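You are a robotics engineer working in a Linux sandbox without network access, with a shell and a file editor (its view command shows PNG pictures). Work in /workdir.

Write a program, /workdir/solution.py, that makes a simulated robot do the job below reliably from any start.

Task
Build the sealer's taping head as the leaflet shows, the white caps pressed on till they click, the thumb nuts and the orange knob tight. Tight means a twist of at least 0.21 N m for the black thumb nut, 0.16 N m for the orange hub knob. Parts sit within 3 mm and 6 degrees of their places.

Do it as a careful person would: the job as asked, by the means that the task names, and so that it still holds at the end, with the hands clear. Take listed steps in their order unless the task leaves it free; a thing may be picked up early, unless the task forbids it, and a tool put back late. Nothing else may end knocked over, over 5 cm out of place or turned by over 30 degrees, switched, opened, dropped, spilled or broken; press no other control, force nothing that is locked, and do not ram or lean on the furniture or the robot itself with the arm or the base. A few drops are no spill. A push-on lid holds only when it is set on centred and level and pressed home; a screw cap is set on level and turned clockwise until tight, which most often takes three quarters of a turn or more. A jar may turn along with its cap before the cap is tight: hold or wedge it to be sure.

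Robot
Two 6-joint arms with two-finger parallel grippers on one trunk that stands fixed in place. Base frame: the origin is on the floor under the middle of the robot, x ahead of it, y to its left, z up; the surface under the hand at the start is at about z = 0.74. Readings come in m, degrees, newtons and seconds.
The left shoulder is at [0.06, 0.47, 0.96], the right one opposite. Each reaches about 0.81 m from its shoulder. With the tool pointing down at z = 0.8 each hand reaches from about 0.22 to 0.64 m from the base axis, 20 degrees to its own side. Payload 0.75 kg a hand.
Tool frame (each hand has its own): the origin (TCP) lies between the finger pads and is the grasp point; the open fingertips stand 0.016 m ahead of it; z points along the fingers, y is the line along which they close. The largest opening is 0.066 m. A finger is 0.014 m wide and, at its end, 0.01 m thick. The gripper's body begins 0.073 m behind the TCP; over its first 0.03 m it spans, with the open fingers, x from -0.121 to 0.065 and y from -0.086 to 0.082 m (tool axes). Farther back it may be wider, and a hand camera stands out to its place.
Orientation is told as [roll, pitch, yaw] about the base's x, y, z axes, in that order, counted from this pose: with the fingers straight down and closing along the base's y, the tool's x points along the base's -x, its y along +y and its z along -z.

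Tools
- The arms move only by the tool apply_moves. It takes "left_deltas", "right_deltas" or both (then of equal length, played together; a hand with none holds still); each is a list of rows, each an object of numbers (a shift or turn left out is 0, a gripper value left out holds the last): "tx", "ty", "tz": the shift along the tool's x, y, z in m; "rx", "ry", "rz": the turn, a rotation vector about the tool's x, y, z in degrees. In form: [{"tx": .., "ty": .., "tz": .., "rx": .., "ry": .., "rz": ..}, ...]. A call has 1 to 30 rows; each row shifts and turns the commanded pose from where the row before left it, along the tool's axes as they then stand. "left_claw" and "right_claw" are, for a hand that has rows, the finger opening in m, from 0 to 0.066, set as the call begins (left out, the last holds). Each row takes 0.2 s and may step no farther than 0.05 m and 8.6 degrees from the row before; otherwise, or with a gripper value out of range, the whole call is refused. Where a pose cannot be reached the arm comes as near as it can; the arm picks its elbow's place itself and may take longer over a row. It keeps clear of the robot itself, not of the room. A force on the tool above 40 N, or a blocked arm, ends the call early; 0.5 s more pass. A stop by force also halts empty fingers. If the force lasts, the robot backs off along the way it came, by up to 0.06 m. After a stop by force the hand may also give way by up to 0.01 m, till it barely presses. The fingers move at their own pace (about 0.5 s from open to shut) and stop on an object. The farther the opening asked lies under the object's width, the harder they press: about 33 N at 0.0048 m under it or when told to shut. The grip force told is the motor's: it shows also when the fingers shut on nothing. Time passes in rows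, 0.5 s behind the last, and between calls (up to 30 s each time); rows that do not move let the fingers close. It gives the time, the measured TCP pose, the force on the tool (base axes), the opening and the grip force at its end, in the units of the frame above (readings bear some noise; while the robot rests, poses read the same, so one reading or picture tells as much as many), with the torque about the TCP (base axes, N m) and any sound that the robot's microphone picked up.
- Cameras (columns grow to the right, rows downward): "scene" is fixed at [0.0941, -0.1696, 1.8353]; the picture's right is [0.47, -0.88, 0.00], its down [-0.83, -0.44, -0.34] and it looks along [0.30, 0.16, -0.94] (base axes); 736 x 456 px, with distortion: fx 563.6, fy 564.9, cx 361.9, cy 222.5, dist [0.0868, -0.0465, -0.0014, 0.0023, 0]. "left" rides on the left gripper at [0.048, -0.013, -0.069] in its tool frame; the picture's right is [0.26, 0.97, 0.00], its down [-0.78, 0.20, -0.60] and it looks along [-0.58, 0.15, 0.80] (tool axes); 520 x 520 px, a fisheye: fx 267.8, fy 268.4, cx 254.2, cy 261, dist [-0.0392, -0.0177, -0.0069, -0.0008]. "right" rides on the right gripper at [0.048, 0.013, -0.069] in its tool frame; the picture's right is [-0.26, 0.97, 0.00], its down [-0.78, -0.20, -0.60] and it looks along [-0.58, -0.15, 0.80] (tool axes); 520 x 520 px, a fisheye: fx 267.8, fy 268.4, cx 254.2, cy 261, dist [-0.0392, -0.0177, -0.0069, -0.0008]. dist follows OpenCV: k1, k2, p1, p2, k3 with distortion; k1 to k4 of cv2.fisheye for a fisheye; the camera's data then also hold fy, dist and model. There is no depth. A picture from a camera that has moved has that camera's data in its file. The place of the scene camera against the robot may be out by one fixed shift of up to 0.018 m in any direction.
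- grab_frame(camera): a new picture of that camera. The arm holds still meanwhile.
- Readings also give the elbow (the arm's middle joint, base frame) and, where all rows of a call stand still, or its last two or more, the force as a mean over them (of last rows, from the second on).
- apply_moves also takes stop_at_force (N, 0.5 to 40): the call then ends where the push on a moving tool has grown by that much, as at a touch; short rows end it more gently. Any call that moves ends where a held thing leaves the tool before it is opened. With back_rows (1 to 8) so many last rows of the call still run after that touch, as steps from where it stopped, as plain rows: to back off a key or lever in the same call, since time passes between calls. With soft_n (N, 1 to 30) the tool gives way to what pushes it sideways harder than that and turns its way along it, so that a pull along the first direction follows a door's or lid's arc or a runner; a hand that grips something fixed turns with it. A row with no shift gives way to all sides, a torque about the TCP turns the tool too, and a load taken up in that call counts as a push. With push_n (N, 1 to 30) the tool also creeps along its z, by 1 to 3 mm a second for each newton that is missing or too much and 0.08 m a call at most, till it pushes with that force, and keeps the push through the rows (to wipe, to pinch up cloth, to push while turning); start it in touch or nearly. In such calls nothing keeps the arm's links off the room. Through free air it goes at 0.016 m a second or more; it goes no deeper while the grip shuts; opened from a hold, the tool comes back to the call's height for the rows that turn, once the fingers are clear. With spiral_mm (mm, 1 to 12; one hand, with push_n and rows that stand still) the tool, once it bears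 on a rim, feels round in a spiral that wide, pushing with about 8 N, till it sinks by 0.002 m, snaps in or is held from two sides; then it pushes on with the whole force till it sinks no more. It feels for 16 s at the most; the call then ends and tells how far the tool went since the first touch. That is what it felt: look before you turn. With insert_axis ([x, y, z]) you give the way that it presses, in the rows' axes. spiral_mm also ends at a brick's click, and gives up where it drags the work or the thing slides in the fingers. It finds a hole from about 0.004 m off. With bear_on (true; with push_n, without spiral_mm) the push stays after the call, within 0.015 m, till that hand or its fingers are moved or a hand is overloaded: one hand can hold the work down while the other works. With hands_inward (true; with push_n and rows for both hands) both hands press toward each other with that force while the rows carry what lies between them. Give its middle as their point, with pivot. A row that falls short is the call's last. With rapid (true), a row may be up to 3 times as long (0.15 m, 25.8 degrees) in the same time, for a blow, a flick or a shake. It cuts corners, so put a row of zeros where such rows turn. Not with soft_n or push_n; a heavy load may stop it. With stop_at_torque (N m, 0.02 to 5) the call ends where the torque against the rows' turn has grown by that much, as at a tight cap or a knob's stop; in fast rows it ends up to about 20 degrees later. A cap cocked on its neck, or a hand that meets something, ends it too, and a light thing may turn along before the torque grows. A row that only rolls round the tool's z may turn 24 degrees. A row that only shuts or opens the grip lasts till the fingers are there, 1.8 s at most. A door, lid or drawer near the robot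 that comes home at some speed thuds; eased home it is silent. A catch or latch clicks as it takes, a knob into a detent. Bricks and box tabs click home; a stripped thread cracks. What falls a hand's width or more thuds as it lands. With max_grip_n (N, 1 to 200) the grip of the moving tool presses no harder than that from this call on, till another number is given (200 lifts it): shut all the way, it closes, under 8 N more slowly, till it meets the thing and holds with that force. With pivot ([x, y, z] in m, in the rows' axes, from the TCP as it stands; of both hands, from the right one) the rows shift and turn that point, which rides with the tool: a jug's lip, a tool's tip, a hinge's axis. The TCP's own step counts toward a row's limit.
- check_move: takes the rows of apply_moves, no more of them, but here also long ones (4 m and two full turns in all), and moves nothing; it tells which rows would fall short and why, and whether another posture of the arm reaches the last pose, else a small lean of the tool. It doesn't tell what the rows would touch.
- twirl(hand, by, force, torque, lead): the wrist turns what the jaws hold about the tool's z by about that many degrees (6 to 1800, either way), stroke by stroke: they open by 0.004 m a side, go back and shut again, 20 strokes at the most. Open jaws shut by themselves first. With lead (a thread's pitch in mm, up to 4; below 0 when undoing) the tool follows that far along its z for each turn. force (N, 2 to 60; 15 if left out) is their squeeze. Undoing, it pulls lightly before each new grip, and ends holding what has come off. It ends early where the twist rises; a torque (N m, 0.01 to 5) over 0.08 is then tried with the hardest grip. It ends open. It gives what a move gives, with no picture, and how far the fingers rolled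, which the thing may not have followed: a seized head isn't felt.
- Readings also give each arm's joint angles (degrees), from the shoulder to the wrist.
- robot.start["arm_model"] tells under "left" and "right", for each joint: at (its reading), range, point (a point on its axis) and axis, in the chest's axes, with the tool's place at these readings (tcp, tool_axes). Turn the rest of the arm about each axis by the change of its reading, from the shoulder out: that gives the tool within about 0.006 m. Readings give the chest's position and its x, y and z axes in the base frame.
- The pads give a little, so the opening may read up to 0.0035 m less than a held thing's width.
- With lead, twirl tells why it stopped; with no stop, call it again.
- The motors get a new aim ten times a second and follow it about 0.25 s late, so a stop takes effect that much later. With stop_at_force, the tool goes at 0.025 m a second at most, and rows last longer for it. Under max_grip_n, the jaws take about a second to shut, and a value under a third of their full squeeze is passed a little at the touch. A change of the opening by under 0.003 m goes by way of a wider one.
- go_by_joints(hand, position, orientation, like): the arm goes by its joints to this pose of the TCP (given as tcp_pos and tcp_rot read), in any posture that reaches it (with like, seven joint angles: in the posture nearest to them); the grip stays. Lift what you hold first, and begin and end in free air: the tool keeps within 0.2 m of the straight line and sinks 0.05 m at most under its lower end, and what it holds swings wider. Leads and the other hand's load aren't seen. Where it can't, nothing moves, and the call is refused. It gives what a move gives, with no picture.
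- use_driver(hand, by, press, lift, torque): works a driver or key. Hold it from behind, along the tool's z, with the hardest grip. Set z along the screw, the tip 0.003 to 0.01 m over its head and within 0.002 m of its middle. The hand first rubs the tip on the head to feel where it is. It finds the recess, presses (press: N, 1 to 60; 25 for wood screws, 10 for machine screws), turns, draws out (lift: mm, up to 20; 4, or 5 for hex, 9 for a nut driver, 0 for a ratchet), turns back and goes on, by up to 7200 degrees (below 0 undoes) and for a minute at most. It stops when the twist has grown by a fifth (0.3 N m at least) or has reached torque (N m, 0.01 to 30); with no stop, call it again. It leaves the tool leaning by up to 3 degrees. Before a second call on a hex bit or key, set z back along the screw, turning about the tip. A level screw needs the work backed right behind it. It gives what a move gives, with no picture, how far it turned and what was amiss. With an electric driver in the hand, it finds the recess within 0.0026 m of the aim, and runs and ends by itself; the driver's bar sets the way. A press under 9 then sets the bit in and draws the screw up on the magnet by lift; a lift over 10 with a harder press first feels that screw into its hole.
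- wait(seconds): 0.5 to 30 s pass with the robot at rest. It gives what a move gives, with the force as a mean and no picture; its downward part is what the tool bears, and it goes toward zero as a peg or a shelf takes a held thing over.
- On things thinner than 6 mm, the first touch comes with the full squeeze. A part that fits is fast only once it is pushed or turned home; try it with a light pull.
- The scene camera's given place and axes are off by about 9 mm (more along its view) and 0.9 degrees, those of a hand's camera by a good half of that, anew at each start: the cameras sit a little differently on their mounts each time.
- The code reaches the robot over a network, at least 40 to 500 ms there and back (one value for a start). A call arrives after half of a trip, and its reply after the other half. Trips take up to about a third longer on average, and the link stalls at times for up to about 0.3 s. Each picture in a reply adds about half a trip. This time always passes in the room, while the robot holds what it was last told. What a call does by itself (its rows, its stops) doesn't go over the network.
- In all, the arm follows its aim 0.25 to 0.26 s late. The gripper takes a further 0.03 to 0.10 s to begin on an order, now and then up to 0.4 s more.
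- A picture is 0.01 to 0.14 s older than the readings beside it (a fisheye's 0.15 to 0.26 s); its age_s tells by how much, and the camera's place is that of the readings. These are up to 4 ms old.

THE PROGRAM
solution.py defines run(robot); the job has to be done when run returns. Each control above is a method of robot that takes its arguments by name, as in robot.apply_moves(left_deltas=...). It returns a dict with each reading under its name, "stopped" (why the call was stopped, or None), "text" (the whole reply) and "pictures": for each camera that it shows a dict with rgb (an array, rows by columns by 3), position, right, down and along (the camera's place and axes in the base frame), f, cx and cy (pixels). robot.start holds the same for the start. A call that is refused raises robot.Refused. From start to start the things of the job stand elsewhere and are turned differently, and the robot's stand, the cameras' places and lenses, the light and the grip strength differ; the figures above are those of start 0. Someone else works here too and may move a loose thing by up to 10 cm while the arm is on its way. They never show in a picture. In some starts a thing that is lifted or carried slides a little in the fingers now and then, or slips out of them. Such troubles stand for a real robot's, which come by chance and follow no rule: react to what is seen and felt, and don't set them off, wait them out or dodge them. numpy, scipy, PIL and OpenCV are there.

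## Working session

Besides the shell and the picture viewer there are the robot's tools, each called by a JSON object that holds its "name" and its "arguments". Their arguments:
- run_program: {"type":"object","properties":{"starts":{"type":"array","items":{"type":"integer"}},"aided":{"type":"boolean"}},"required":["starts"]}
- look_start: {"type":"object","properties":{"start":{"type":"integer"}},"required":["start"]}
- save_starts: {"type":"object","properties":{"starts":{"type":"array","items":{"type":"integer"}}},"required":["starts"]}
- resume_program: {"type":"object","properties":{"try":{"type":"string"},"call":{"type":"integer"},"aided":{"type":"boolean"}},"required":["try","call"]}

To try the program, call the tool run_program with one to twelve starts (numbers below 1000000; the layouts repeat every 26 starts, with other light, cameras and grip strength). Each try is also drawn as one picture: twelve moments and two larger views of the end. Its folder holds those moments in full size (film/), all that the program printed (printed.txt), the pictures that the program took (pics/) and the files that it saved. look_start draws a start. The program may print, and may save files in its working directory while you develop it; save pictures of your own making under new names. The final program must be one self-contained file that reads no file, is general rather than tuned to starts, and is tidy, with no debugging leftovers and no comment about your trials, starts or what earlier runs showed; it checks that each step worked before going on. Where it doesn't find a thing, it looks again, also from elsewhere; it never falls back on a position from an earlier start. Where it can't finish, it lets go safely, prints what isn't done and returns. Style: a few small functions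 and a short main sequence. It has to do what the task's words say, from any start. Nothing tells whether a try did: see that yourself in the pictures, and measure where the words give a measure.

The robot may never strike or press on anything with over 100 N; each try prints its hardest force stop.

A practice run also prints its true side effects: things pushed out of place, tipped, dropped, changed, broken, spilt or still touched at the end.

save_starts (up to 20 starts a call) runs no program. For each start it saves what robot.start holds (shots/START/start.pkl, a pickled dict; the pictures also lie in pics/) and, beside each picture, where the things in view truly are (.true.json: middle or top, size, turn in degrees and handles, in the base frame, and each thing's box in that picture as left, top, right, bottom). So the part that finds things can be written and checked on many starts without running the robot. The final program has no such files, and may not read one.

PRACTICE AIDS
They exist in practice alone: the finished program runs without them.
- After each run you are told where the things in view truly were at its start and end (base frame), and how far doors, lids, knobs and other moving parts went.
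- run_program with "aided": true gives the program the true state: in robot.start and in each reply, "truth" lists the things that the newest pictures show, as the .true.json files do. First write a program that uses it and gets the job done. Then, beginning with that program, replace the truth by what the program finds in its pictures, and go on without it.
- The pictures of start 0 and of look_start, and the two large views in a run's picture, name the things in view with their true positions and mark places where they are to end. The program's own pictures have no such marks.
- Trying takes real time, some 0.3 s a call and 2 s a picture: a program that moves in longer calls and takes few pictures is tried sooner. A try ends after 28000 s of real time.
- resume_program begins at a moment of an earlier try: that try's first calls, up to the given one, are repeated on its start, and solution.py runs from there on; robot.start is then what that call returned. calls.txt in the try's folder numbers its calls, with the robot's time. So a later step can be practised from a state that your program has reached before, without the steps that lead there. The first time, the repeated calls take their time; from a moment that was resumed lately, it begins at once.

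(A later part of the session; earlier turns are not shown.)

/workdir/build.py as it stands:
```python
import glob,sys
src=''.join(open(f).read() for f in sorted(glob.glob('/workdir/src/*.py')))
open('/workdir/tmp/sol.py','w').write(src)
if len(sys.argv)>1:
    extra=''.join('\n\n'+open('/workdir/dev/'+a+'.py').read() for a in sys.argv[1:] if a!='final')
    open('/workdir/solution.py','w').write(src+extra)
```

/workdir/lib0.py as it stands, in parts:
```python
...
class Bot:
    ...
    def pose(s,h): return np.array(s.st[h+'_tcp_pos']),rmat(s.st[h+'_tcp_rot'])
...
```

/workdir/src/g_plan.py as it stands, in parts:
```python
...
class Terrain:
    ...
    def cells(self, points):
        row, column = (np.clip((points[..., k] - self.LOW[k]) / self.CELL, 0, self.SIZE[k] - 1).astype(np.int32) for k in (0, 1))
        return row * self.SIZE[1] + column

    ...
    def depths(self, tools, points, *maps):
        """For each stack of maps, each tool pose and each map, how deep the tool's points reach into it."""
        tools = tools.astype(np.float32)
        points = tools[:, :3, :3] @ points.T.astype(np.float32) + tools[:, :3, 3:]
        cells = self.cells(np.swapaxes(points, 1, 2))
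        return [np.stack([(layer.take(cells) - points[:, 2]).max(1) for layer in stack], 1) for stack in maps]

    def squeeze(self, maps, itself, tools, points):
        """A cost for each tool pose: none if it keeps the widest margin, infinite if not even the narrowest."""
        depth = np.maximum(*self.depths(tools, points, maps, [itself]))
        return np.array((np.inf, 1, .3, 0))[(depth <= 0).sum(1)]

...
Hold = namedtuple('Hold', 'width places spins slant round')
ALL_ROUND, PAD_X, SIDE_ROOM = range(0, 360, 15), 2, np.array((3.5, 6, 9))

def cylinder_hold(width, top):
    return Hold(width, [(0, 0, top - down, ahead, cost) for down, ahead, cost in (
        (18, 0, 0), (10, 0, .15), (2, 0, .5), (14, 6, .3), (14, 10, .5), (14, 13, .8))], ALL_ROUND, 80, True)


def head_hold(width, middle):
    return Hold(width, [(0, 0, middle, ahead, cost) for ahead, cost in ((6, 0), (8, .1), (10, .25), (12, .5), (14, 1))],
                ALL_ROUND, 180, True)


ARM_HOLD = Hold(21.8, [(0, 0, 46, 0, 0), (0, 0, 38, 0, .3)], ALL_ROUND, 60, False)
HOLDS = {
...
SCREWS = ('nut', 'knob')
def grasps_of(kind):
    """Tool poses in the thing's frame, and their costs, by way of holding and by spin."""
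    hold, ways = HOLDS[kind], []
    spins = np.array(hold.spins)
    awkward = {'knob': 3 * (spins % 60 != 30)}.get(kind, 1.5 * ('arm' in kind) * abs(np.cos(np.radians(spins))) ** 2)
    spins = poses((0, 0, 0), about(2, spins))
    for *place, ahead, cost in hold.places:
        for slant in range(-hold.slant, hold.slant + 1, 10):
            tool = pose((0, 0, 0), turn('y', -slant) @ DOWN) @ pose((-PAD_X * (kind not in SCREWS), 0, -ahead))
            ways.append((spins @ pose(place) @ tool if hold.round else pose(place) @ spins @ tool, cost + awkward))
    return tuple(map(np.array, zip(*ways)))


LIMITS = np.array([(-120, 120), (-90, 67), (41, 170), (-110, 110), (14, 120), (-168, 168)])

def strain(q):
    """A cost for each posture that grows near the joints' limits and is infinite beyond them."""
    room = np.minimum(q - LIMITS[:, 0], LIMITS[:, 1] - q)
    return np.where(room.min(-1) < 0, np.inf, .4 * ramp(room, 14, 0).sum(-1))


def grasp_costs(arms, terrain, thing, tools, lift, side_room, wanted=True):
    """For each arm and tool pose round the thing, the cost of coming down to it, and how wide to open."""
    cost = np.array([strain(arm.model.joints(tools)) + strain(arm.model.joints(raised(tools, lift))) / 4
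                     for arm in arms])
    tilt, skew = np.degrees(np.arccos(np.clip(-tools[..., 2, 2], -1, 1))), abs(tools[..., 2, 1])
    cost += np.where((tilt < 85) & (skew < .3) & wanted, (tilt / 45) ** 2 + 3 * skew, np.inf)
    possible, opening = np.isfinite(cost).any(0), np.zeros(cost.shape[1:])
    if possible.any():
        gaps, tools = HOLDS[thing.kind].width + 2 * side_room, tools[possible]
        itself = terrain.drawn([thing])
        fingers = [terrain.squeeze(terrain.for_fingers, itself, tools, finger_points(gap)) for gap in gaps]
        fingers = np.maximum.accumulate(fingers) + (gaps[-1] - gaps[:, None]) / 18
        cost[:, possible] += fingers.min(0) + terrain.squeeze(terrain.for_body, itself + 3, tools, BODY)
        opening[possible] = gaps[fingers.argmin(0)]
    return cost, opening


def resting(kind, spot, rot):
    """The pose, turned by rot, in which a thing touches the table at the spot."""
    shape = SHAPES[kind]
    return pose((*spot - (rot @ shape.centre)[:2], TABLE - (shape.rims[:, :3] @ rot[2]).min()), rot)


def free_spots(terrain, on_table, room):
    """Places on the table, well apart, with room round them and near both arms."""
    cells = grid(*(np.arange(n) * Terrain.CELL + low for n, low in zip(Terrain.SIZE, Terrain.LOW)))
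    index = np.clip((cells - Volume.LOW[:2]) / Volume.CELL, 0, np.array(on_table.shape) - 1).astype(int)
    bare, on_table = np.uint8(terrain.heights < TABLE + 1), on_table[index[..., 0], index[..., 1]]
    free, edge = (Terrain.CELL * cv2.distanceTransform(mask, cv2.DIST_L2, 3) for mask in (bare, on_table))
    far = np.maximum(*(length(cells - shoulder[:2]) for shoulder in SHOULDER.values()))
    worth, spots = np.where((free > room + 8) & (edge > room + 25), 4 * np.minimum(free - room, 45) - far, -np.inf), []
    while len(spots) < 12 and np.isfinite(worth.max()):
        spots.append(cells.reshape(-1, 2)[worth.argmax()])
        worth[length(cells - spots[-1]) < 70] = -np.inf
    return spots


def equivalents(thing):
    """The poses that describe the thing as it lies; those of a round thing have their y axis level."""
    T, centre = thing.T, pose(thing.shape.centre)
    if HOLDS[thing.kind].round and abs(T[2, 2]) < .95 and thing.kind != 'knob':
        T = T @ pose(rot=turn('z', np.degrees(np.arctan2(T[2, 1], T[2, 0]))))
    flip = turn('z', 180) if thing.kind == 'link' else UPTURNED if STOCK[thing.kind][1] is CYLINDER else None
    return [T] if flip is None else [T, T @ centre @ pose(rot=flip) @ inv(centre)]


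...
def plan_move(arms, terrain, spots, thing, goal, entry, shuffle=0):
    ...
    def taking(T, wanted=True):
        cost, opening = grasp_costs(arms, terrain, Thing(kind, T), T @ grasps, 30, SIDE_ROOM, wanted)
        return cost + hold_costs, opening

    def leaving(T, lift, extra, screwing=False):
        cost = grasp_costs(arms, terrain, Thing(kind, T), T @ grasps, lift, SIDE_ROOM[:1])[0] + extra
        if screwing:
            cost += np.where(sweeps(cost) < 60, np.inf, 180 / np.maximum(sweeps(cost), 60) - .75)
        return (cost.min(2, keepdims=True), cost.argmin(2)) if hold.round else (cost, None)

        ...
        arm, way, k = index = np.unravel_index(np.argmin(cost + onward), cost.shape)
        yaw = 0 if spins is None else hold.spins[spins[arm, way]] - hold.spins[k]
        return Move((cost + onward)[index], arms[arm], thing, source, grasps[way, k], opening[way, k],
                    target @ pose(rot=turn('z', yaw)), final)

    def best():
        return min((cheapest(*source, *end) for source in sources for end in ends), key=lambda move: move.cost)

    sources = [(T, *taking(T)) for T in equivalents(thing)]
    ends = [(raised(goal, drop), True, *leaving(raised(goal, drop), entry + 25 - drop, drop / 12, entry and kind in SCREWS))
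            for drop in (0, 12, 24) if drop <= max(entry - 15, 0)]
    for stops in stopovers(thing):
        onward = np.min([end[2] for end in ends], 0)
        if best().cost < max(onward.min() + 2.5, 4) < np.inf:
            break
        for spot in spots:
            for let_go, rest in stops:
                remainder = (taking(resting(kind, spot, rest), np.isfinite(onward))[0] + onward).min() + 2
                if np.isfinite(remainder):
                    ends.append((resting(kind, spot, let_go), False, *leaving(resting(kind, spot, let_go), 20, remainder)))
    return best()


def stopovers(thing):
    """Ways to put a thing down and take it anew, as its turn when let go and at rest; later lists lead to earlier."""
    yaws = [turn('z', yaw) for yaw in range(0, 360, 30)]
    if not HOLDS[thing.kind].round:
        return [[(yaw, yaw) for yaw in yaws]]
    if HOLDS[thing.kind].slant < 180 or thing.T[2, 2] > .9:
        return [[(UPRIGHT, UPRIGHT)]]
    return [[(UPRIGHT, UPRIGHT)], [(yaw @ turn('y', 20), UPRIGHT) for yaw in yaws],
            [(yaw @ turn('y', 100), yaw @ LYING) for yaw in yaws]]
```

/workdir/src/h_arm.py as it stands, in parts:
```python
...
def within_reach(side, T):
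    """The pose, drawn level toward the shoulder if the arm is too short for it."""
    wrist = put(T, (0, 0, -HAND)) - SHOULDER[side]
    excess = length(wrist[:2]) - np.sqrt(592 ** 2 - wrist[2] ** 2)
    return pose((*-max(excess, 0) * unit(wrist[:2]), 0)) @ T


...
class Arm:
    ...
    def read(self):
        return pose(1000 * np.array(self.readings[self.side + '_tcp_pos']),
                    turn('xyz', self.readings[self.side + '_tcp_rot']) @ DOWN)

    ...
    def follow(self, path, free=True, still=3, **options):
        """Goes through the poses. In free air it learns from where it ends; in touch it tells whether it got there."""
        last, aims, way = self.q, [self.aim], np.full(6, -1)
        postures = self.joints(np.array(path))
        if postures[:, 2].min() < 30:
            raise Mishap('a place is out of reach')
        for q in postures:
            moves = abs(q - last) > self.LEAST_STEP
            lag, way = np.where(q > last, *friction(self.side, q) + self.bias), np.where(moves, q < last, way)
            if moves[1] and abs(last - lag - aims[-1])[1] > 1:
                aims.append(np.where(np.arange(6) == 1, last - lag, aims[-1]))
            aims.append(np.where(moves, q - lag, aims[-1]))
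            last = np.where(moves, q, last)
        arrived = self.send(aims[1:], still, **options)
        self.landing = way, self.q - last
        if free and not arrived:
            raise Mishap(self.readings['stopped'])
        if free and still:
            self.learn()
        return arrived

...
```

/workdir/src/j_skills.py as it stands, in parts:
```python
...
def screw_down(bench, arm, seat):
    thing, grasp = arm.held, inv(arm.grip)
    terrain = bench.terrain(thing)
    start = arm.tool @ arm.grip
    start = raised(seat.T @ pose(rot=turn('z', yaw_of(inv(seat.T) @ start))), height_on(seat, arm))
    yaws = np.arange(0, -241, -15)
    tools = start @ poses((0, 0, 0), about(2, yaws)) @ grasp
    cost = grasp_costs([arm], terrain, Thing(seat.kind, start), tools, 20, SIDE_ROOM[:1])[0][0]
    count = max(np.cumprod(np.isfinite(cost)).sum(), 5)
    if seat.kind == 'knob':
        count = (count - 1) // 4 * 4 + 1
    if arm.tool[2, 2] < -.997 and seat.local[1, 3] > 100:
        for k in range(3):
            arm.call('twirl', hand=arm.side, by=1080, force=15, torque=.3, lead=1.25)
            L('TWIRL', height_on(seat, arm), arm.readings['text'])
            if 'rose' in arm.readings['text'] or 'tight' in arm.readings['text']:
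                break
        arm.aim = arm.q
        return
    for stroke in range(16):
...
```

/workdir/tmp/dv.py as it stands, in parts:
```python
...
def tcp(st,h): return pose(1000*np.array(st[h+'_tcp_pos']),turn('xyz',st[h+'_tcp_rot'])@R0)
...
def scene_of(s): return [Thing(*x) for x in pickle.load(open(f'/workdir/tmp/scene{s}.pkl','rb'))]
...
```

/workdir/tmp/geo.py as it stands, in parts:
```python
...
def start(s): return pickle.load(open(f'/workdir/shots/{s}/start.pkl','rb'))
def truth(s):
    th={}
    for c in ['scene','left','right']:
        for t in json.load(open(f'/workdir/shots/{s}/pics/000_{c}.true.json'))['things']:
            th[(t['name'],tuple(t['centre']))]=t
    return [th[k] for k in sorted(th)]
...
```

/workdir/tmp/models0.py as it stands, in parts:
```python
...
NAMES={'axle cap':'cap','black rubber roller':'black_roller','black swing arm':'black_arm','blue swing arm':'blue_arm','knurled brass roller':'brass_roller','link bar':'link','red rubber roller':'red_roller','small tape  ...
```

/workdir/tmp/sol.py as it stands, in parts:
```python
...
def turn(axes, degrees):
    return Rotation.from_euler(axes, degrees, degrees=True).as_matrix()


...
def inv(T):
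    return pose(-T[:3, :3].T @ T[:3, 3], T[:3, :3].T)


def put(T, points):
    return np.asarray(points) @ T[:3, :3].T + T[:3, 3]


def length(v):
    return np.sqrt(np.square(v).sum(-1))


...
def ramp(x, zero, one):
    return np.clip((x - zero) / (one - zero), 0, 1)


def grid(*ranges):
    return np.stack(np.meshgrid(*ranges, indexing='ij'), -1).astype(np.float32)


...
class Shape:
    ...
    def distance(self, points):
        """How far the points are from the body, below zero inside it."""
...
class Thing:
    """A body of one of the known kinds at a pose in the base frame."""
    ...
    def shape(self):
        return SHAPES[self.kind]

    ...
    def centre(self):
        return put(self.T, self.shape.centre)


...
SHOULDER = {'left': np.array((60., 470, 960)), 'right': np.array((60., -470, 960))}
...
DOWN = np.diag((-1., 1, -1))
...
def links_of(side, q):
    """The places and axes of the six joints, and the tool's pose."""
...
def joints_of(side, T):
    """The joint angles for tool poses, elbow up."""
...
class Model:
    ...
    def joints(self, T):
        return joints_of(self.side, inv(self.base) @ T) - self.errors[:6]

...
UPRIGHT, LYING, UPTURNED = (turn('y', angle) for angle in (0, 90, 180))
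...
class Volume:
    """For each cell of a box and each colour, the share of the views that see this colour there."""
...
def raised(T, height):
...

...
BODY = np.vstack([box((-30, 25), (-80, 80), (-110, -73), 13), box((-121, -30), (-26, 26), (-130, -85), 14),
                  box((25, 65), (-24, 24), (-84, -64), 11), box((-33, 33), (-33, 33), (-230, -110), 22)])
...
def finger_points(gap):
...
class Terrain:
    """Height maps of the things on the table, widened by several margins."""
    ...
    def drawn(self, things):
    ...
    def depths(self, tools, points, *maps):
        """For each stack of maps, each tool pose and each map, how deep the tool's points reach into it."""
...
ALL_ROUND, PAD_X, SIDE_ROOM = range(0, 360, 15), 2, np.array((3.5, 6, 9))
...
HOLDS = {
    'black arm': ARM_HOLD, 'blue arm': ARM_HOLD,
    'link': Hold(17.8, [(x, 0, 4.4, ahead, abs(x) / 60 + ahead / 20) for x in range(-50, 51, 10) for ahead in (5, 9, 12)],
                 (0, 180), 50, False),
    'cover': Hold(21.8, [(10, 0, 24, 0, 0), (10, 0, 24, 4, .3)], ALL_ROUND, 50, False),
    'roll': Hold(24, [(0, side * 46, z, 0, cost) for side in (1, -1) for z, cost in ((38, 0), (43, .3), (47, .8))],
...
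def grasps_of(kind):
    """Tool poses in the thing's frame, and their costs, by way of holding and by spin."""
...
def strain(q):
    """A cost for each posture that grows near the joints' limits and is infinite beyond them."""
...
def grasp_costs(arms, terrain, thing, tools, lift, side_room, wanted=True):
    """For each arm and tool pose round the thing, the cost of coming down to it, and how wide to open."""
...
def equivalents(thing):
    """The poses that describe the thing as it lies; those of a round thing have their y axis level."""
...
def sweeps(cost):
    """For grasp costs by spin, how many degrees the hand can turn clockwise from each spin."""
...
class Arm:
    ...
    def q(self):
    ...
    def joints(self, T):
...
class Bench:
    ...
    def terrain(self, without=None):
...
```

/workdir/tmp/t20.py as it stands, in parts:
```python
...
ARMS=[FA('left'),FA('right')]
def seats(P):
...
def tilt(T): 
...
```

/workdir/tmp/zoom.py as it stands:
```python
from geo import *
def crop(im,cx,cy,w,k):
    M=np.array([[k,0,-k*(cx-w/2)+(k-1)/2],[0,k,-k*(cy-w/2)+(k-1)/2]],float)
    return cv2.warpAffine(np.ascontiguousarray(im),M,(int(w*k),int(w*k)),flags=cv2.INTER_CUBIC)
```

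```bash
cd /workdir/tmp; cat > t22.py <<'E'
from t20 import *
s=int(sys.argv[1]); want=sys.argv[2]
S=scene_of(s); P=S[0].T; c=grid(*(np.arange(a,b,3) for a,b in zip(Volume.LOW[:2],Volume.HIGH[:2]))); ot=np.uint8((c[...,0]>P[0,3]-160)&(abs(c[...,1]-P[1,3])<645))
k=int(sys.argv[3]) if len(sys.argv)>3 else 0
for kind,seat,entry in seats(P):
    C=[t for t in S if t.kind==kind and t.loose]; t=min(C,key=lambda t:length(t.centre-seat[:3,3]))
    if kind==want:
        if not k: break
        k-=1
    t.T=seat; t.loose=False
ter=Terrain([x for x in S if x is not t]); G,hc=grasps_of(kind); print(kind,t.centre,seat[:3,3])
def rep(name,T,lift,room):
    tools=T@G; st=np.array([strain(a.model.joints(tools)) for a in ARMS]); st2=st+np.array([strain(a.model.joints(raised(tools,lift))) for a in ARMS])
    ok=np.isfinite(st2).any(0)&(tools[...,2,2]<-.087)&(abs(tools[...,2,1])<.3); X=tools[ok]; it=ter.drawn([Thing(kind,T)])
    if not len(X): print(name,'none reach',np.isfinite(st).any(0).sum()); return
    f=ter.depths(X,finger_points(HOLDS[kind].width+7),ter.for_fingers[:1],[it]); b=ter.depths(X,BODY,ter.for_body[:1],[it+3])
    print(name,'reach',np.isfinite(st).any(0).sum(),ok.sum(),'fing ter/self',(f[0]<=0).sum(),(f[1]<=0).sum(),'body',(b[0]<=0).sum(),(b[1]<=0).sum(),'min depth',[round(float(x.min()),1) for x in f+b],'tilts',sorted({round(tilt(x)) for x in X[(np.max(f+b,0)<=0)[:,0]]}))
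    cost=grasp_costs(ARMS,ter,Thing(kind,T),tools,lift,room)[0]; print('   finite',np.isfinite(cost).sum((1,2)),'best',cost.min((1,2)),'sweep',sweeps(cost).max((1,2)))
for T in equivalents(t): rep('source',T,30,SIDE_ROOM)
for d in (0,12,24): rep('drop%d'%d,raised(seat,d),entry+25-d,SIDE_ROOM[:1])
print('near',[(o.kind,o.centre.round()) for o in S if o is not t and o.shape.distance(put(inv(o.T),t.centre))<45])
E
for a in "5 roll" "6 roll" "6 knob" "6 tube 2" "5 cap 0" "5 cap 1" "6 nut 2"; do python3 t22.py $a; done
```

```text
roll [596.95  74.39 764.41] [566.35 -81.13 760.  ]
source reach 195 190 fing ter/self 181 124 body 77 182 min depth [-30.6, -16.5, -68.4, -53.7] tilts [-50, -40, -30, -20, 30, 40, 50]
   finite [56  0] best [0.51  inf] sweep [60  0]
drop0 reach 342 298 fing ter/self 46 202 body 131 298 min depth [-11.4, -17.4, -72.2, -53.7] tilts [-20, 20, 30]
   finite [ 0 22] best [ inf 1.04] sweep [ 0 30]
drop12 reach 336 298 fing ter/self 166 202 body 180 298 min depth [-23.4, -17.4, -84.2, -53.7] tilts [-50, -40, -30, -20, 20, 30, 40, 50]
   finite [  0 100] best [inf 0.2] sweep [ 0 75]
drop24 reach 327 298 fing ter/self 298 202 body 214 298 min depth [-35.4, -17.4, -96.2, -53.7] tilts [-50, -40, -30, -20, 20, 30, 40, 50]
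   finite [  0 173] best [inf 0.2] sweep [  0 105]
near []
roll [655.83 126.61 764.26] [614.41 -29.93 760.  ]
source reach 120 120 fing ter/self 120 78 body 41 114 min depth [-30.4, -13.2, -68.2, -48.7] tilts [-50, -40, -30, 30, 40, 50]
   finite [29  0] best [0.92  inf] sweep [60  0]
drop0 reach 72 71 fing ter/self 8 13 body 7 71 min depth [-8.6, -8.5, -13.5, -45.5] tilts []
   finite [0 0] best [inf inf] sweep [0 0]
drop12 reach 79 77 fing ter/self 37 14 body 21 77 min depth [-20.6, -8.5, -25.5, -45.5] tilts [40]
   finite [0 7] best [ inf 1.48] sweep [ 0 30]
drop24 reach 87 80 fing ter/self 80 14 body 32 80 min depth [-32.6, -8.5, -37.5, -45.5] tilts [40, 50]
   finite [0 8] best [ inf 1.16] sweep [ 0 30]
near []
knob [ 546.87 -272.95  759.93] [614.41 -29.93 822.  ]
source reach 1075 1055 fing ter/self 443 934 body 762 878 min depth [-10.7, -21.1, -80.0, -78.1] tilts [-40, -30, -20, -10, 0, 10, 20, 30, 40, 50]
   finite [  0 371] best [inf  0.] sweep [  0 105]
drop0 reach 190 177 fing ter/self 176 177 body 55 171 min depth [-33.6, -89.4, -31.0, -110.0] tilts [-70, -60, -40, 40, 50, 60, 70]
   finite [ 2 53] best [2.05 1.09] sweep [ 0 45]
drop12 reach 202 195 fing ter/self 195 195 body 82 195 min depth [-45.6, -101.4, -43.0, -111.2] tilts [-70, -60, -40, 40, 50, 60, 70, 80]
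   finite [ 7 75] best [1.99 1.08] sweep [ 0 45]
drop24 reach 216 211 fing ter/self 211 211 body 107 211 min depth [-57.6, -113.4, -55.0, -116.3] tilts [-80, -70, -60, -50, -40, 40, 50, 60, 70, 80]
   finite [13 94] best [1.94 1.08] sweep [ 0 45]
near [('board', array([ 504., -333.,  754.]))]
tube [ 786.68 -276.67  769.78] [440.43  12.15 756.  ]
source none reach 0
source none reach 0
drop0 reach 1063 925 fing ter/self 620 925 body 558 832 min depth [-40.6, -61.8, -55.1, -94.2] tilts [-50, -40, -30, -20, -10, 10, 20, 30, 40, 50]
   finite [318 207] best [0.12 0.2 ] sweep [135 105]
drop12 reach 1089 965 fing ter/self 816 965 body 670 895 min depth [-52.6, -73.8, -67.1, -97.3] tilts [-60, -50, -40, -30, -20, -10, 10, 20, 30, 40, 50, 60, 70]
   finite [436 307] best [0.14 0.2 ] sweep [135 120]
drop24 reach 1098 989 fing ter/self 933 989 body 764 939 min depth [-64.6, -85.8, -79.1, -103.5] tilts [-70, -60, -50, -40, -30, -20, -10, 10, 20, 30, 40, 50, 60, 70, 80]
   finite [514 381] best [0.16 0.2 ] sweep [135 120]
near []
cap [314.39  12.21 745.88] [344.42   4.23 814.  ]
source reach 1357 1352 fing ter/self 0 276 body 462 985 min depth [1.5, -4.0, -39.4, -79.2] tilts []
   finite [0 0] best [inf inf] sweep [0 0]
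drop0 reach 1498 1424 fing ter/self 656 1424 body 1199 1334 min depth [-6.4, -78.2, -96.8, -155.5] tilts [-60, -50, -40, -30, -20, -10, 0, 10, 20, 30, 40, 50, 60, 70, 80]
   finite [468 430] best [0. 0.] sweep [240 240]
drop12 reach 1547 1441 fing ter/self 1415 1441 body 1277 1396 min depth [-18.4, -90.2, -108.8, -167.5] tilts [-70, -60, -50, -40, -30, -20, -10, 0, 10, 20, 30, 40, 50, 60, 70, 80]
   finite [949 863] best [0. 0.] sweep [240 240]
drop24 reach 1591 1483 fing ter/self 1481 1483 body 1348 1438 min depth [-30.4, -102.2, -120.8, -179.5] tilts [-70, -60, -50, -40, -30, -20, -10, 0, 10, 20, 30, 40, 50, 60, 70, 80]
   finite [980 907] best [0. 0.] sweep [240 240]
near [('black arm', array([394.,  35., 789.])), ('red roller', array([344.,   4., 787.]))]
cap [ 367.42 -248.16  747.05] [ 344.22 -105.68  814.  ]
source reach 1552 1506 fing ter/self 126 338 body 708 1026 min depth [-3.3, -4.3, -74.8, -78.3] tilts [-20, -10, 0, 10, 20, 30]
   finite [  0 112] best [inf  0.] sweep [  0 105]
drop0 reach 1641 1499 fing ter/self 688 1499 body 1214 1396 min depth [-6.4, -78.2, -96.8, -155.5] tilts [-60, -50, -40, -30, -20, -10, 0, 10, 20, 30, 40, 50, 60, 70, 80]
   finite [104 603] best [0.44 0.  ] sweep [105 240]
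drop12 reach 1697 1522 fing ter/self 1514 1522 body 1320 1477 min depth [-18.4, -90.2, -108.8, -167.5] tilts [-70, -60, -50, -40, -30, -20, -10, 0, 10, 20, 30, 40, 50, 60, 70, 80]
   finite [ 296 1284] best [0.44 0.  ] sweep [105 240]
drop24 reach 1725 1542 fing ter/self 1542 1542 body 1370 1492 min depth [-30.4, -102.2, -120.8, -179.5] tilts [-70, -60, -50, -40, -30, -20, -10, 0, 10, 20, 30, 40, 50, 60, 70, 80]
   finite [ 312 1322] best [0.44 0.  ] sweep [105 240]
near [('plate', array([482., -51., 786.])), ('board', array([ 481., -376.,  754.]))]
nut [ 701.32 -283.97  748.29] [440.43  12.15 820.  ]
source reach 148 148 fing ter/self 0 4 body 54 84 min depth [0.9, -0.1, -24.8, -37.2] tilts []
   finite [0 0] best [inf inf] sweep [0 0]
drop0 reach 946 894 fing ter/self 490 894 body 670 874 min depth [-6.9, -87.7, -83.2, -106.0] tilts [-70, -60, -50, -40, -30, -20, -10, 10, 20, 30, 40, 50, 60, 70]
   finite [299 203] best [0.1 0.2] sweep [135 105]
drop12 reach 974 920 fing ter/self 851 920 body 716 895 min depth [-18.9, -99.7, -95.2, -112.5] tilts [-70, -60, -50, -40, -30, -20, -10, 10, 20, 30, 40, 50, 60, 70, 80]
   finite [496 366] best [0.13 0.2 ] sweep [135 135]
drop24 reach 1002 940 fing ter/self 920 940 body 778 940 min depth [-30.9, -111.7, -107.2, -112.5] tilts [-80, -70, -60, -50, -40, -30, -20, -10, 10, 20, 30, 40, 50, 60, 70, 80]
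   finite [526 422] best [0.16 0.2 ] sweep [135 135]
near [('board', array([ 504., -333.,  754.]))]
```

```bash
cd /workdir/tmp; python3 - <<'E'
from dv import *
st=start(0)
for j in st['arm_model']['left']['joints'] if 'joints' in st['arm_model']['left'] else st['arm_model']['left']: print(j)
print(st['left_joint angles'], joints_of('left',tcp(st,'left')))
for s in range(26):
    o=[]
    for t in truth(s):
        c=1000*np.array(t['centre']); d=min(length(c[:2]-S[:2]) for S in SHOULDER.values())
        if d>660: o.append('%s %.0f(%.0f,%.0f)t%.0f'%(NAMES[t['name']],d,c[0],c[1],t['tilt']))
    print(s,o)
for s in (5,6,13,14,16,17,18,19,20,21,22,24):
    print(s,['%s %.0f'%(t.kind,d) for t in scene_of(s) for d in [min(length(t.centre[:2]-S[:2]) for S in SHOULDER.values())] if d>660 and t.loose])
E
```

```text
at
range
point
axis
slides
tcp
tool_axes
[40.5, 7.1, 0.0, 80.3, 0.0, 93.3, 40.4] [-40.45   6.94  80.44  -0.02  93.26 -40.45]
0 ['cap 702(604,26)t0', 'cap 677(657,-151)t0', 'brass_roller 703(734,-269)t0', 'hub 683(603,-56)t0']
1 ['tube 699(656,-105)t0']
2 []
3 ['cap 678(710,-278)t0', 'roll 694(607,43)t0']
4 ['red_roller 674(712,-300)t0', 'hub 683(627,-89)t0']
5 ['roll 664(595,76)t0']
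6 ['roll 688(656,127)t0', 'tube 752(787,-277)t0', 'hub 680(631,-100)t0', 'white_roller 726(775,-345)t0']
7 ['tube 731(642,28)t0']
8 ['red_roller 670(727,-528)t0', 'roll 673(592,57)t0', 'tube 682(698,-230)t0', 'tube 691(737,-332)t0']
9 ['roll 688(581,20)t0', 'white_roller 679(739,-452)t0']
10 ['blue_arm 746(667,37)t0']
11 ['white_roller 703(751,-340)t0']
12 ['roll 678(588,44)t0', 'tube 703(673,-125)t0']
13 ['roll 676(585,44)t0', 'tube 672(727,-388)t0']
14 ['red_roller 686(734,-344)t0']
15 ['brass_roller 744(804,-466)t0', 'link 689(651,115)t0', 'roll 701(628,-60)t0']
16 []
17 ['roll 695(579,8)t0', 'tube 696(755,-431)t0']
18 ['roll 690(588,26)t0', 'tube 699(664,-118)t0', 'tube 666(672,-207)t0', 'white_roller 677(664,-165)t0']
19 ['red_roller 712(771,-435)t0', 'roll 669(595,69)t0']
20 ['tube 701(741,-305)t0']
21 ['brass_roller 715(773,-414)t0', 'red_roller 718(756,-295)t0', 'tube 689(707,-233)t0']
22 ['red_roller 700(743,-315)t0', 'tube 704(763,-425)t0']
23 ['brass_roller 719(646,54)t0', 'tube 716(641,-51)t0', 'tube 709(767,-411)t0', 'white_roller 724(748,-246)t0']
24 ['roll 698(580,5)t0']
25 ['red_roller 702(757,-384)t0', 'roll 731(630,-13)t0']
5 ['roll 667']
6 ['roll 688', 'hub 680', 'white roller 725', 'nut 668', 'tube 752']
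13 ['roll 677', 'nut 696', 'tube 672']
14 ['red roller 685']
16 []
17 ['roll 693', 'tube 696']
18 ['roll 692', 'white roller 677', 'tube 667', 'tube 699']
19 ['roll 668', 'red roller 710']
20 ['tube 702']
21 ['red roller 716', 'brass roller 714', 'tube 687']
22 ['red roller 701', 'tube 705']
24 ['roll 698']
```

```bash
cd /workdir/tmp; python3 - <<'E'
from dv import *
st=start(0)
for h in ('left','right'):
  m=st['arm_model'][h]
  for k in ('at','range','axis','slides'): print(h,k,m[k])
print([l for l in st['text'].split('\n') if 'joint' in l])
for sl in (40,50,60,70,80):
  for z in (790,780,750):
    T=pose((60+752,-470,z),turn('y',-sl)@DOWN); q=joints_of('right',T); print(sl,z,q.round(0),links_of('right',q)[0][2].round(0),end=' | ')
  print()
E
grep -n "def ik" -A25 ../lib0.py | head -50
```

```text
left at [40.49, 7.08, 0.0, 80.32, 0.03, 93.29, 40.39]
left range [[-175.0, 175.0], [-104.0, 70.0], [0.0, 0.0], [2.0, 178.0], [-175.0, 175.0], [-105.0, 126.0], [-175.0, 175.0]]
left axis [[0.0, 0.0, -1.0], [0.6493, 0.7605, 0.0], [0.0, 0.0, 0.0], [0.6493, 0.7605, 0.0], [-0.7598, 0.6486, -0.0453], [0.6493, 0.7605, -0.0006], [0.0096, -0.0075, 0.9999]]
left slides [False, False, False, False, False, False, False]
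right at [51.67, 16.0, 0.0, 80.87, 0.02, 83.92, 51.51]
right range [[-175.0, 175.0], [-104.0, 70.0], [0.0, 0.0], [2.0, 178.0], [-175.0, 175.0], [-105.0, 126.0], [-175.0, 175.0]]
right axis [[0.0, 0.0, 1.0], [-0.7845, 0.6201, 0.0], [0.0, 0.0, 0.0], [-0.7845, 0.6201, 0.0], [0.6157, 0.7789, -0.1196], [-0.7845, 0.6202, 0.0004], [-0.0089, -0.0106, -0.9999]]
right slides [False, False, False, False, False, False, False]
['left_joint angles: [40.5, 7.1, 0.0, 80.3, 0.0, 93.3, 40.4]', 'right_joint angles: [51.7, 16.0, 0.0, 80.9, 0.0, 83.9, 51.5]']
40 790 [ 0. 80. 11.  0. 48.  0.] [ 366. -470.  952.] | 40 780 [ 0. 81. 11.  0. 48.  0.] [ 366. -470.  947.] | 40 750 [ 0. 84. 11.  0. 45.  0.] [ 365. -470.  932.] | 
50 790 [ 0. 75. 27.  0. 28.  0.] [ 365. -470.  980.] | 50 780 [ 0. 76. 26.  0. 28.  0.] [ 366. -470.  972.] | 50 750 [ 0. 82. 19.  0. 28.  0.] [ 365. -470.  940.] | 
60 790 [ 0. 70. 43.  0.  7.  0.] [ 362. -470. 1006.] | 60 780 [ 0. 71. 42.  0.  7.  0.] [ 363. -470.  999.] | 60 750 [ 0. 76. 38.  0.  6.  0.] [ 366. -470.  974.] | 
70 790 [  0.  70.  49. 180.   9. 180.] [ 363. -470. 1005.] | 70 780 [  0.  72.  48. 180.  10. 180.] [ 364. -470.  997.] | 70 750 [  0.  77.  44. 180.  10. 180.] [ 366. -470.  971.] | 
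80 790 [  0.  73.  50. 180.  23. 180.] [ 365. -470.  989.] | 80 780 [  0.  75.  49. 180.  24. 180.] [ 365. -470.  981.] | 80 750 [  0.  80.  43. 180.  24. 180.] [ 366. -470.  951.] | 
9:def ik(h,p,R):
10-    s=SIDE[h]; w=np.asarray(p)-R[:,2]*0.1998-np.array([0.06,0.47*s,0.96])
11-    d=np.linalg.norm(w); L1,L2=0.3059,0.3
12-    if d>0.598 or d<0.1: return None
13-    a=np.degrees(np.arctan2(w[1],w[0])); r=np.hypot(w[0],w[1])
14-    el=np.arccos((d*d-L1*L1-L2*L2)/(2*L1*L2))
15-    up=np.arctan2(r,w[2])-np.arctan2(L2*np.sin(el),L1+L2*np.cos(el))
16-    off=np.arctan2(0.06,0.3)
17-    q2=np.degrees(up-off); q3=np.degrees(el+off)
18-    M=(rz(a)@ry(q2+q3)).T@R
19-    b,c,e=Rot.from_matrix(M).as_euler('ZYZ',degrees=True)
20-    if abs(b)>120: b,c,e=(b+360)%360-180,-c,(e+360)%360-180
21-    q=np.array([-s*a,q2,0,q3,-s*b,c,-s*e])
22-    if q2>68 or c>124 or c<-103 or abs(e)>173: return None
23-    return q
24-CAM={'left':np.array([0.048,-0.013,-0.069]),'right':np.array([0.048,0.013,-0.069])}
25-class Bot:
26-    def __init__(s,robot):
27-        s.r=robot; s.st=dict(robot.start); s.cmd={h:s.pose(h) for h in SIDE}; s.log=[]
28-    def pose(s,h): return np.array(s.st[h+'_tcp_pos']),rmat(s.st[h+'_tcp_rot'])
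29-    def call(s,name,**kw):
30-        r=getattr(s.r,name)(**kw); s.st.update({k:v for k,v in r.items() if k!='pictures'}); return r
31-    def rows(s,h,p,R,step=0.04,ang=8):
32-        p0,Ra=s.cmd[h]; p=np.array(p,float)
33-        rv=Rot.from_matrix(Ra.T@R).as_rotvec()
34-        n=int(max(1,np.ceil(np.linalg.norm(p-p0)/step),np.ceil(np.degrees(np.linalg.norm(rv))/ang)))
```

```bash
cd /workdir; python3 - <<'E'
p='src/g_plan.py'; s=open(p).read()
a=s.index("def cylinder_hold"); b=s.index("ARM_HOLD =")
s=s[:a]+'''def cylinder_hold(width, top):
    return Hold(width, [(0, 0, top - down, ahead, cost) for down, ahead, cost in (
        (18, 0, 0), (10, 0, .15), (2, 0, .5), (14, 6, .3), (14, 10, .5), (14, 13, .8), (5, 11, 1.2))], ALL_ROUND, 80, True)


def head_hold(width, middle):
    return Hold(width, [(0, 0, middle + up, ahead, cost) for up, ahead, cost in (
        (0, 6, 0), (0, 9, .15), (0, 12, .5), (2, 12, .8), (-2, 12, .8), (2, 14, 1.3), (-2, 14, 1.3))], ALL_ROUND, 180, True)


'''+s[b:]
s=s.replace("for slant in range(-hold.slant, hold.slant + 1, 10):","for slant in range(-hold.slant, hold.slant + 1, 5):")
s=s.replace("(-90, 67), (41, 170), (-110, 110), (14, 120)","(-90, 69), (34, 170), (-110, 110), (12, 120)")
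s=s.replace("return np.where(room.min(-1) < 0, np.inf, .4 * ramp(room, 14, 0).sum(-1))","return np.where(room.min(-1) < 0, np.inf, .7 * (ramp(room, 18, 0) ** 2).sum(-1))")
a=s.index("def grasp_costs"); b=s.index("def resting")
s=s[:a]+'''def grasp_costs(arms, terrain, thing, tools, lift, side_room, wanted=True):
    """For each arm and tool pose round the thing, the cost of coming down to it, and how wide to open."""
    tilt, skew = np.degrees(np.arccos(np.clip(-tools[..., 2, 2], -1, 1))), abs(tools[..., 2, 1])
    cost = np.where((tilt < 85) & (skew < .3) & wanted, (tilt / 45) ** 2 + 3 * skew, np.inf)
    cost, opening = np.broadcast_to(cost, (len(arms), *tilt.shape)).copy(), np.zeros(tilt.shape)
    for arm, costs in zip(arms, cost):
        for height, weight in ((0, 1), (lift, .25)):
            possible = np.isfinite(costs)
            costs[possible] += weight * strain(arm.model.joints(raised(tools[possible], height)))
    itself, gaps = terrain.drawn([thing]), HOLDS[thing.kind].width + 2 * side_room
    possible = np.isfinite(cost).any(0)
    cost[:, possible] += terrain.squeeze(terrain.for_body, itself + 3, tools[possible], BODY)
    possible = np.isfinite(cost).any(0)
    fingers = [terrain.squeeze(terrain.for_fingers, itself, tools[possible], finger_points(gap)) for gap in gaps]
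    fingers = np.maximum.accumulate(fingers) + (gaps[-1] - gaps[:, None]) / 18
    cost[:, possible] += fingers.min(0)
    opening[possible] = gaps[fingers.argmin(0)]
    return cost, opening


'''+s[b:]
a=s.index("    far = np.maximum(*(length(cells"); b=s.index("def equivalents")
s=s[:a]+'''    far, spots = np.maximum(*(length(cells - shoulder[:2]) for shoulder in SHOULDER.values())), []
    for spacing, weight, least in ((70, 4, 8), (40, 1, 5)):
        worth = np.where((free > room + least) & (edge > room + 25), weight * np.minimum(free - room, 45) - far, -np.inf)
        for _ in range(6):
            spots += [cells.reshape(-1, 2)[worth.argmax()]] * int(np.isfinite(worth.max()))
            worth[length(cells - cells.reshape(-1, 2)[worth.argmax()]) < spacing] = -np.inf
    return spots


'''+s[b:]
s=s.replace("cost += np.where(sweeps(cost) < 60, np.inf, 180 / np.maximum(sweeps(cost), 60) - .75)","cost += np.where(sweeps(cost) < 45, np.inf, 180 / np.maximum(sweeps(cost), 45) - .75)")
a=s.index("        for spot in spots:\n            for let_go"); b=s.index("    return best()")
s=s[:a]+'''        for spot in spots:
            for rest, ways in stops:
                remainder = (taking(resting(kind, spot, rest), np.isfinite(onward))[0] + onward).min() + 2
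                for rot, drop, cost in ways if np.isfinite(remainder) else ():
                    target = raised(resting(kind, spot, rot), drop)
                    ends.append((target, False, *leaving(target, 20, remainder + cost)))
'''+s[b:]
a=s.index("def stopovers")
s=s[:a]+'''def stopovers(thing):
    """Ways to put a thing down and take it anew; later lists lead to earlier ones.

    Each is its turn at rest, with the turns and heights at which it may be let go for that and their costs."""
    yaws = [turn('z', yaw) for yaw in range(0, 360, 30)]
    if not HOLDS[thing.kind].round:
        return [[(yaw, [(yaw, 0, 0)]) for yaw in yaws]]
    stops = [[(UPRIGHT, [(UPRIGHT, 0, 0)])]]
    if HOLDS[thing.kind].slant == 180 and thing.T[2, 2] < .9:
        stops.append([(UPRIGHT, [(yaw @ turn('y', 20), 2, 1) for yaw in yaws])])
        stops.append([(yaw @ LYING, [(yaw @ turn('y', 100), 1, 0), (yaw @ turn('y', 107), 3, 1)]) for yaw in yaws])
    return stops
'''
s=s.replace("        return [np.stack([(layer.take(cells) - points[:, 2]).max(1) for layer in stack], 1) for stack in maps]","        return [np.stack([(layer.take(cells) - points[:, 2]).max(1) for layer in stack], 1) for stack in maps]")
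s=s.replace("    def leaving(T, lift, extra, screwing=False):\n        cost = grasp_costs(arms, terrain, Thing(kind, T), T @ grasps, lift, SIDE_ROOM[:1])[0] + extra","    def leaving(T, lift, extra, wanted=True, screwing=False):\n        cost = grasp_costs(arms, terrain, Thing(kind, T), T @ grasps, lift, SIDE_ROOM[:1], wanted)[0] + extra")
s=s.replace("drop / 12, entry and kind in SCREWS))","drop / 12, screwing=screwing))")
s=s.replace("    sources = [(T, *taking(T)) for T in equivalents(thing)]\n","    sources, screwing = [(T, *taking(T)) for T in equivalents(thing)], entry > 0 and kind in SCREWS\n    at_hand = np.isfinite([source[1] for source in sources]).any((0, 3) if hold.round else 0)\n    at_hand = at_hand[..., None] if hold.round else at_hand\n")
s=s.replace("*leaving(target, 20, remainder + cost)))","*leaving(target, 20, remainder + cost, at_hand | (stops is not last))))")
s=s.replace("    for stops in stopovers(thing):\n","    *_, last = levels = stopovers(thing)\n    for stops in levels:\n")
open(p,'w').write(s)
p='src/h_arm.py'; s=open(p).read()
s=s.replace("np.sqrt(592 ** 2","np.sqrt(595 ** 2").replace("postures[:, 2].min() < 30","postures[:, 2].min() < 26")
open(p,'w').write(s)
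p='src/j_skills.py'; s=open(p).read()
s=s.replace("""    if seat.kind == 'knob':
        count = (count - 1) // 4 * 4 + 1
""","").replace(".sum(), 5)",".sum(), 4)")
open(p,'w').write(s)
E
python3 build.py log try2; cd tmp; (python3 t20.py 5 6 14 17 18 19 > a.txt &  python3 t20.py 13 16 20 21 22 24; wait; cat a.txt) | sed 's/| [a-z ]* [lr][01]\.[0-9]\[[-0-9>]*\] |/|/g; s/| [a-z ]* [lr][01]\.[0-9]\[[-0-9>]*\] |/|/g;s/| [a-z ]* [lr][01]\.[0-9]\[[-0-9>]*\] |/|/g'
```

```text
13 [431. -50.] 9s  | white r0.6[-20>-20] | white(90) r3.6[50>-40] | nut r5.5[21>5] l0.4[10>10] | nut r2.8[35>35] | roll l7.8[30>30] r4.5[45>45] | knob(22) r4.4[-11>-30]
16 [380.   0.] 17s  | blue arm l3.1[-20>-20] | cap l2.0[15>15] | tube r2.2[40>40] | tube(90) r3.2[-25>65] | nut r3.1[-20>-20] l0.5[-20>-20] | nut(90) r4.5[-35>35] r0.2[0>0] | roll l2.6[30>30] | knob r2.0[30>30]
20 [381.  -1.] 19s  | cap(90) FAIL | white(90) r6.5[-30>60] l0.0[-5>-5] | brass FAIL | tube r2.2[40>40] | tube r2.3[35>35] | nut r3.4[-20>-20] l0.9[20>20] | roll l2.3[30>30] | knob r2.3[35>35]
21 [429. -51.] 12s  | blue arm l4.4[45>45] | red r2.8[45>45] | white(90) r4.0[50>-40] | brass r2.7[40>40] | tube FAIL | nut r3.0[-15>-15] l0.2[5>5] | roll l7.2[50>50] | knob r3.2[30>30]
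22 [431.  50.] 11s  | red r2.1[40>40] | white r2.6[40>40] | brass(90) r6.1[-25>65] | tube r2.4[20>20] l0.0[0>0] | tube r2.4[-40>-40] | nut FAIL | nut r2.7[30>30] | hub r2.3[40>40] | roll l2.5[25>25] | knob r5.1[45>45]
24 [431. -50.] 20s  | blue arm l4.0[0>0] r2.0[-40>-40] | white r0.0[-0>0] | nut r3.4[-9>-20] l0.2[0>0] | roll l7.5[50>50] | knob(38) r8.3[15>-25] r2.7[-30>-30]
5 [431. -51.] 19s  | blue arm l4.2[-45>-45] | cap l3.5[-35>-35] | cap(180) r8.7[40>-40] l3.3[45>-45] | nut r4.2[25>25] l0.2[0>0] | roll l6.9[50>50] | knob r3.2[35>35]
6 [479.   0.] 33s  | blue arm l5.9[-15>-15] l3.6[-40>-40] | black(108) r1.3[37>-35] | white r3.6[45>45] | tube r2.0[-0>0] l0.0[-5>-5] | tube r6.2[55>55] | nut(90) r5.2[30>-40] l0.2[0>0] | nut(180) r14.3[-30>43] r6.4[-5>-15] l3.8[50>-40] | hub r2.8[40>40] | roll l6.9[50>50] | knob r6.7[40>40]
14 [380.  -0.] 12s  | cap r3.2[-25>-25] | brass FAIL | tube r2.2[40>40] | tube(90) r4.0[-20>70] | nut r3.8[-25>-25] l0.2[5>5] | roll l2.8[25>25] | knob r2.8[20>20]
17 [430. -49.] 15s  | blue arm l3.8[0>0] r1.8[-35>-35] | white(90) r8.3[-15>75] l0.3[15>15] | brass FAIL | white(90) r5.1[40>-50] | tube r2.3[40>40] | nut r3.0[-15>-15] l0.2[0>0] | roll l7.6[50>50] | knob r2.6[-30>-30]
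18 [431. -50.] 12s  | blue arm l4.2[-40>-40] | white(90) r5.5[-25>65] l0.3[15>15] | white r2.8[-35>-35] | tube r2.8[35>35] | nut r3.0[-15>-15] l0.2[0>0] | roll l8.6[35>35] r4.8[40>40] | knob r2.7[30>30]
19 [429. -49.] 14s  | blue arm l3.9[0>0] r1.9[-35>-35] | red r2.5[40>40] | white FAIL | brass(90) r3.6[-35>55] | tube(90) r6.8[-20>70] l0.1[-5>-5] | tube(90) r6.2[-25>65] r0.0[0>0] | nut r3.0[-15>-15] l0.2[0>0] | roll l7.1[50>50] | knob r2.8[30>30]
```

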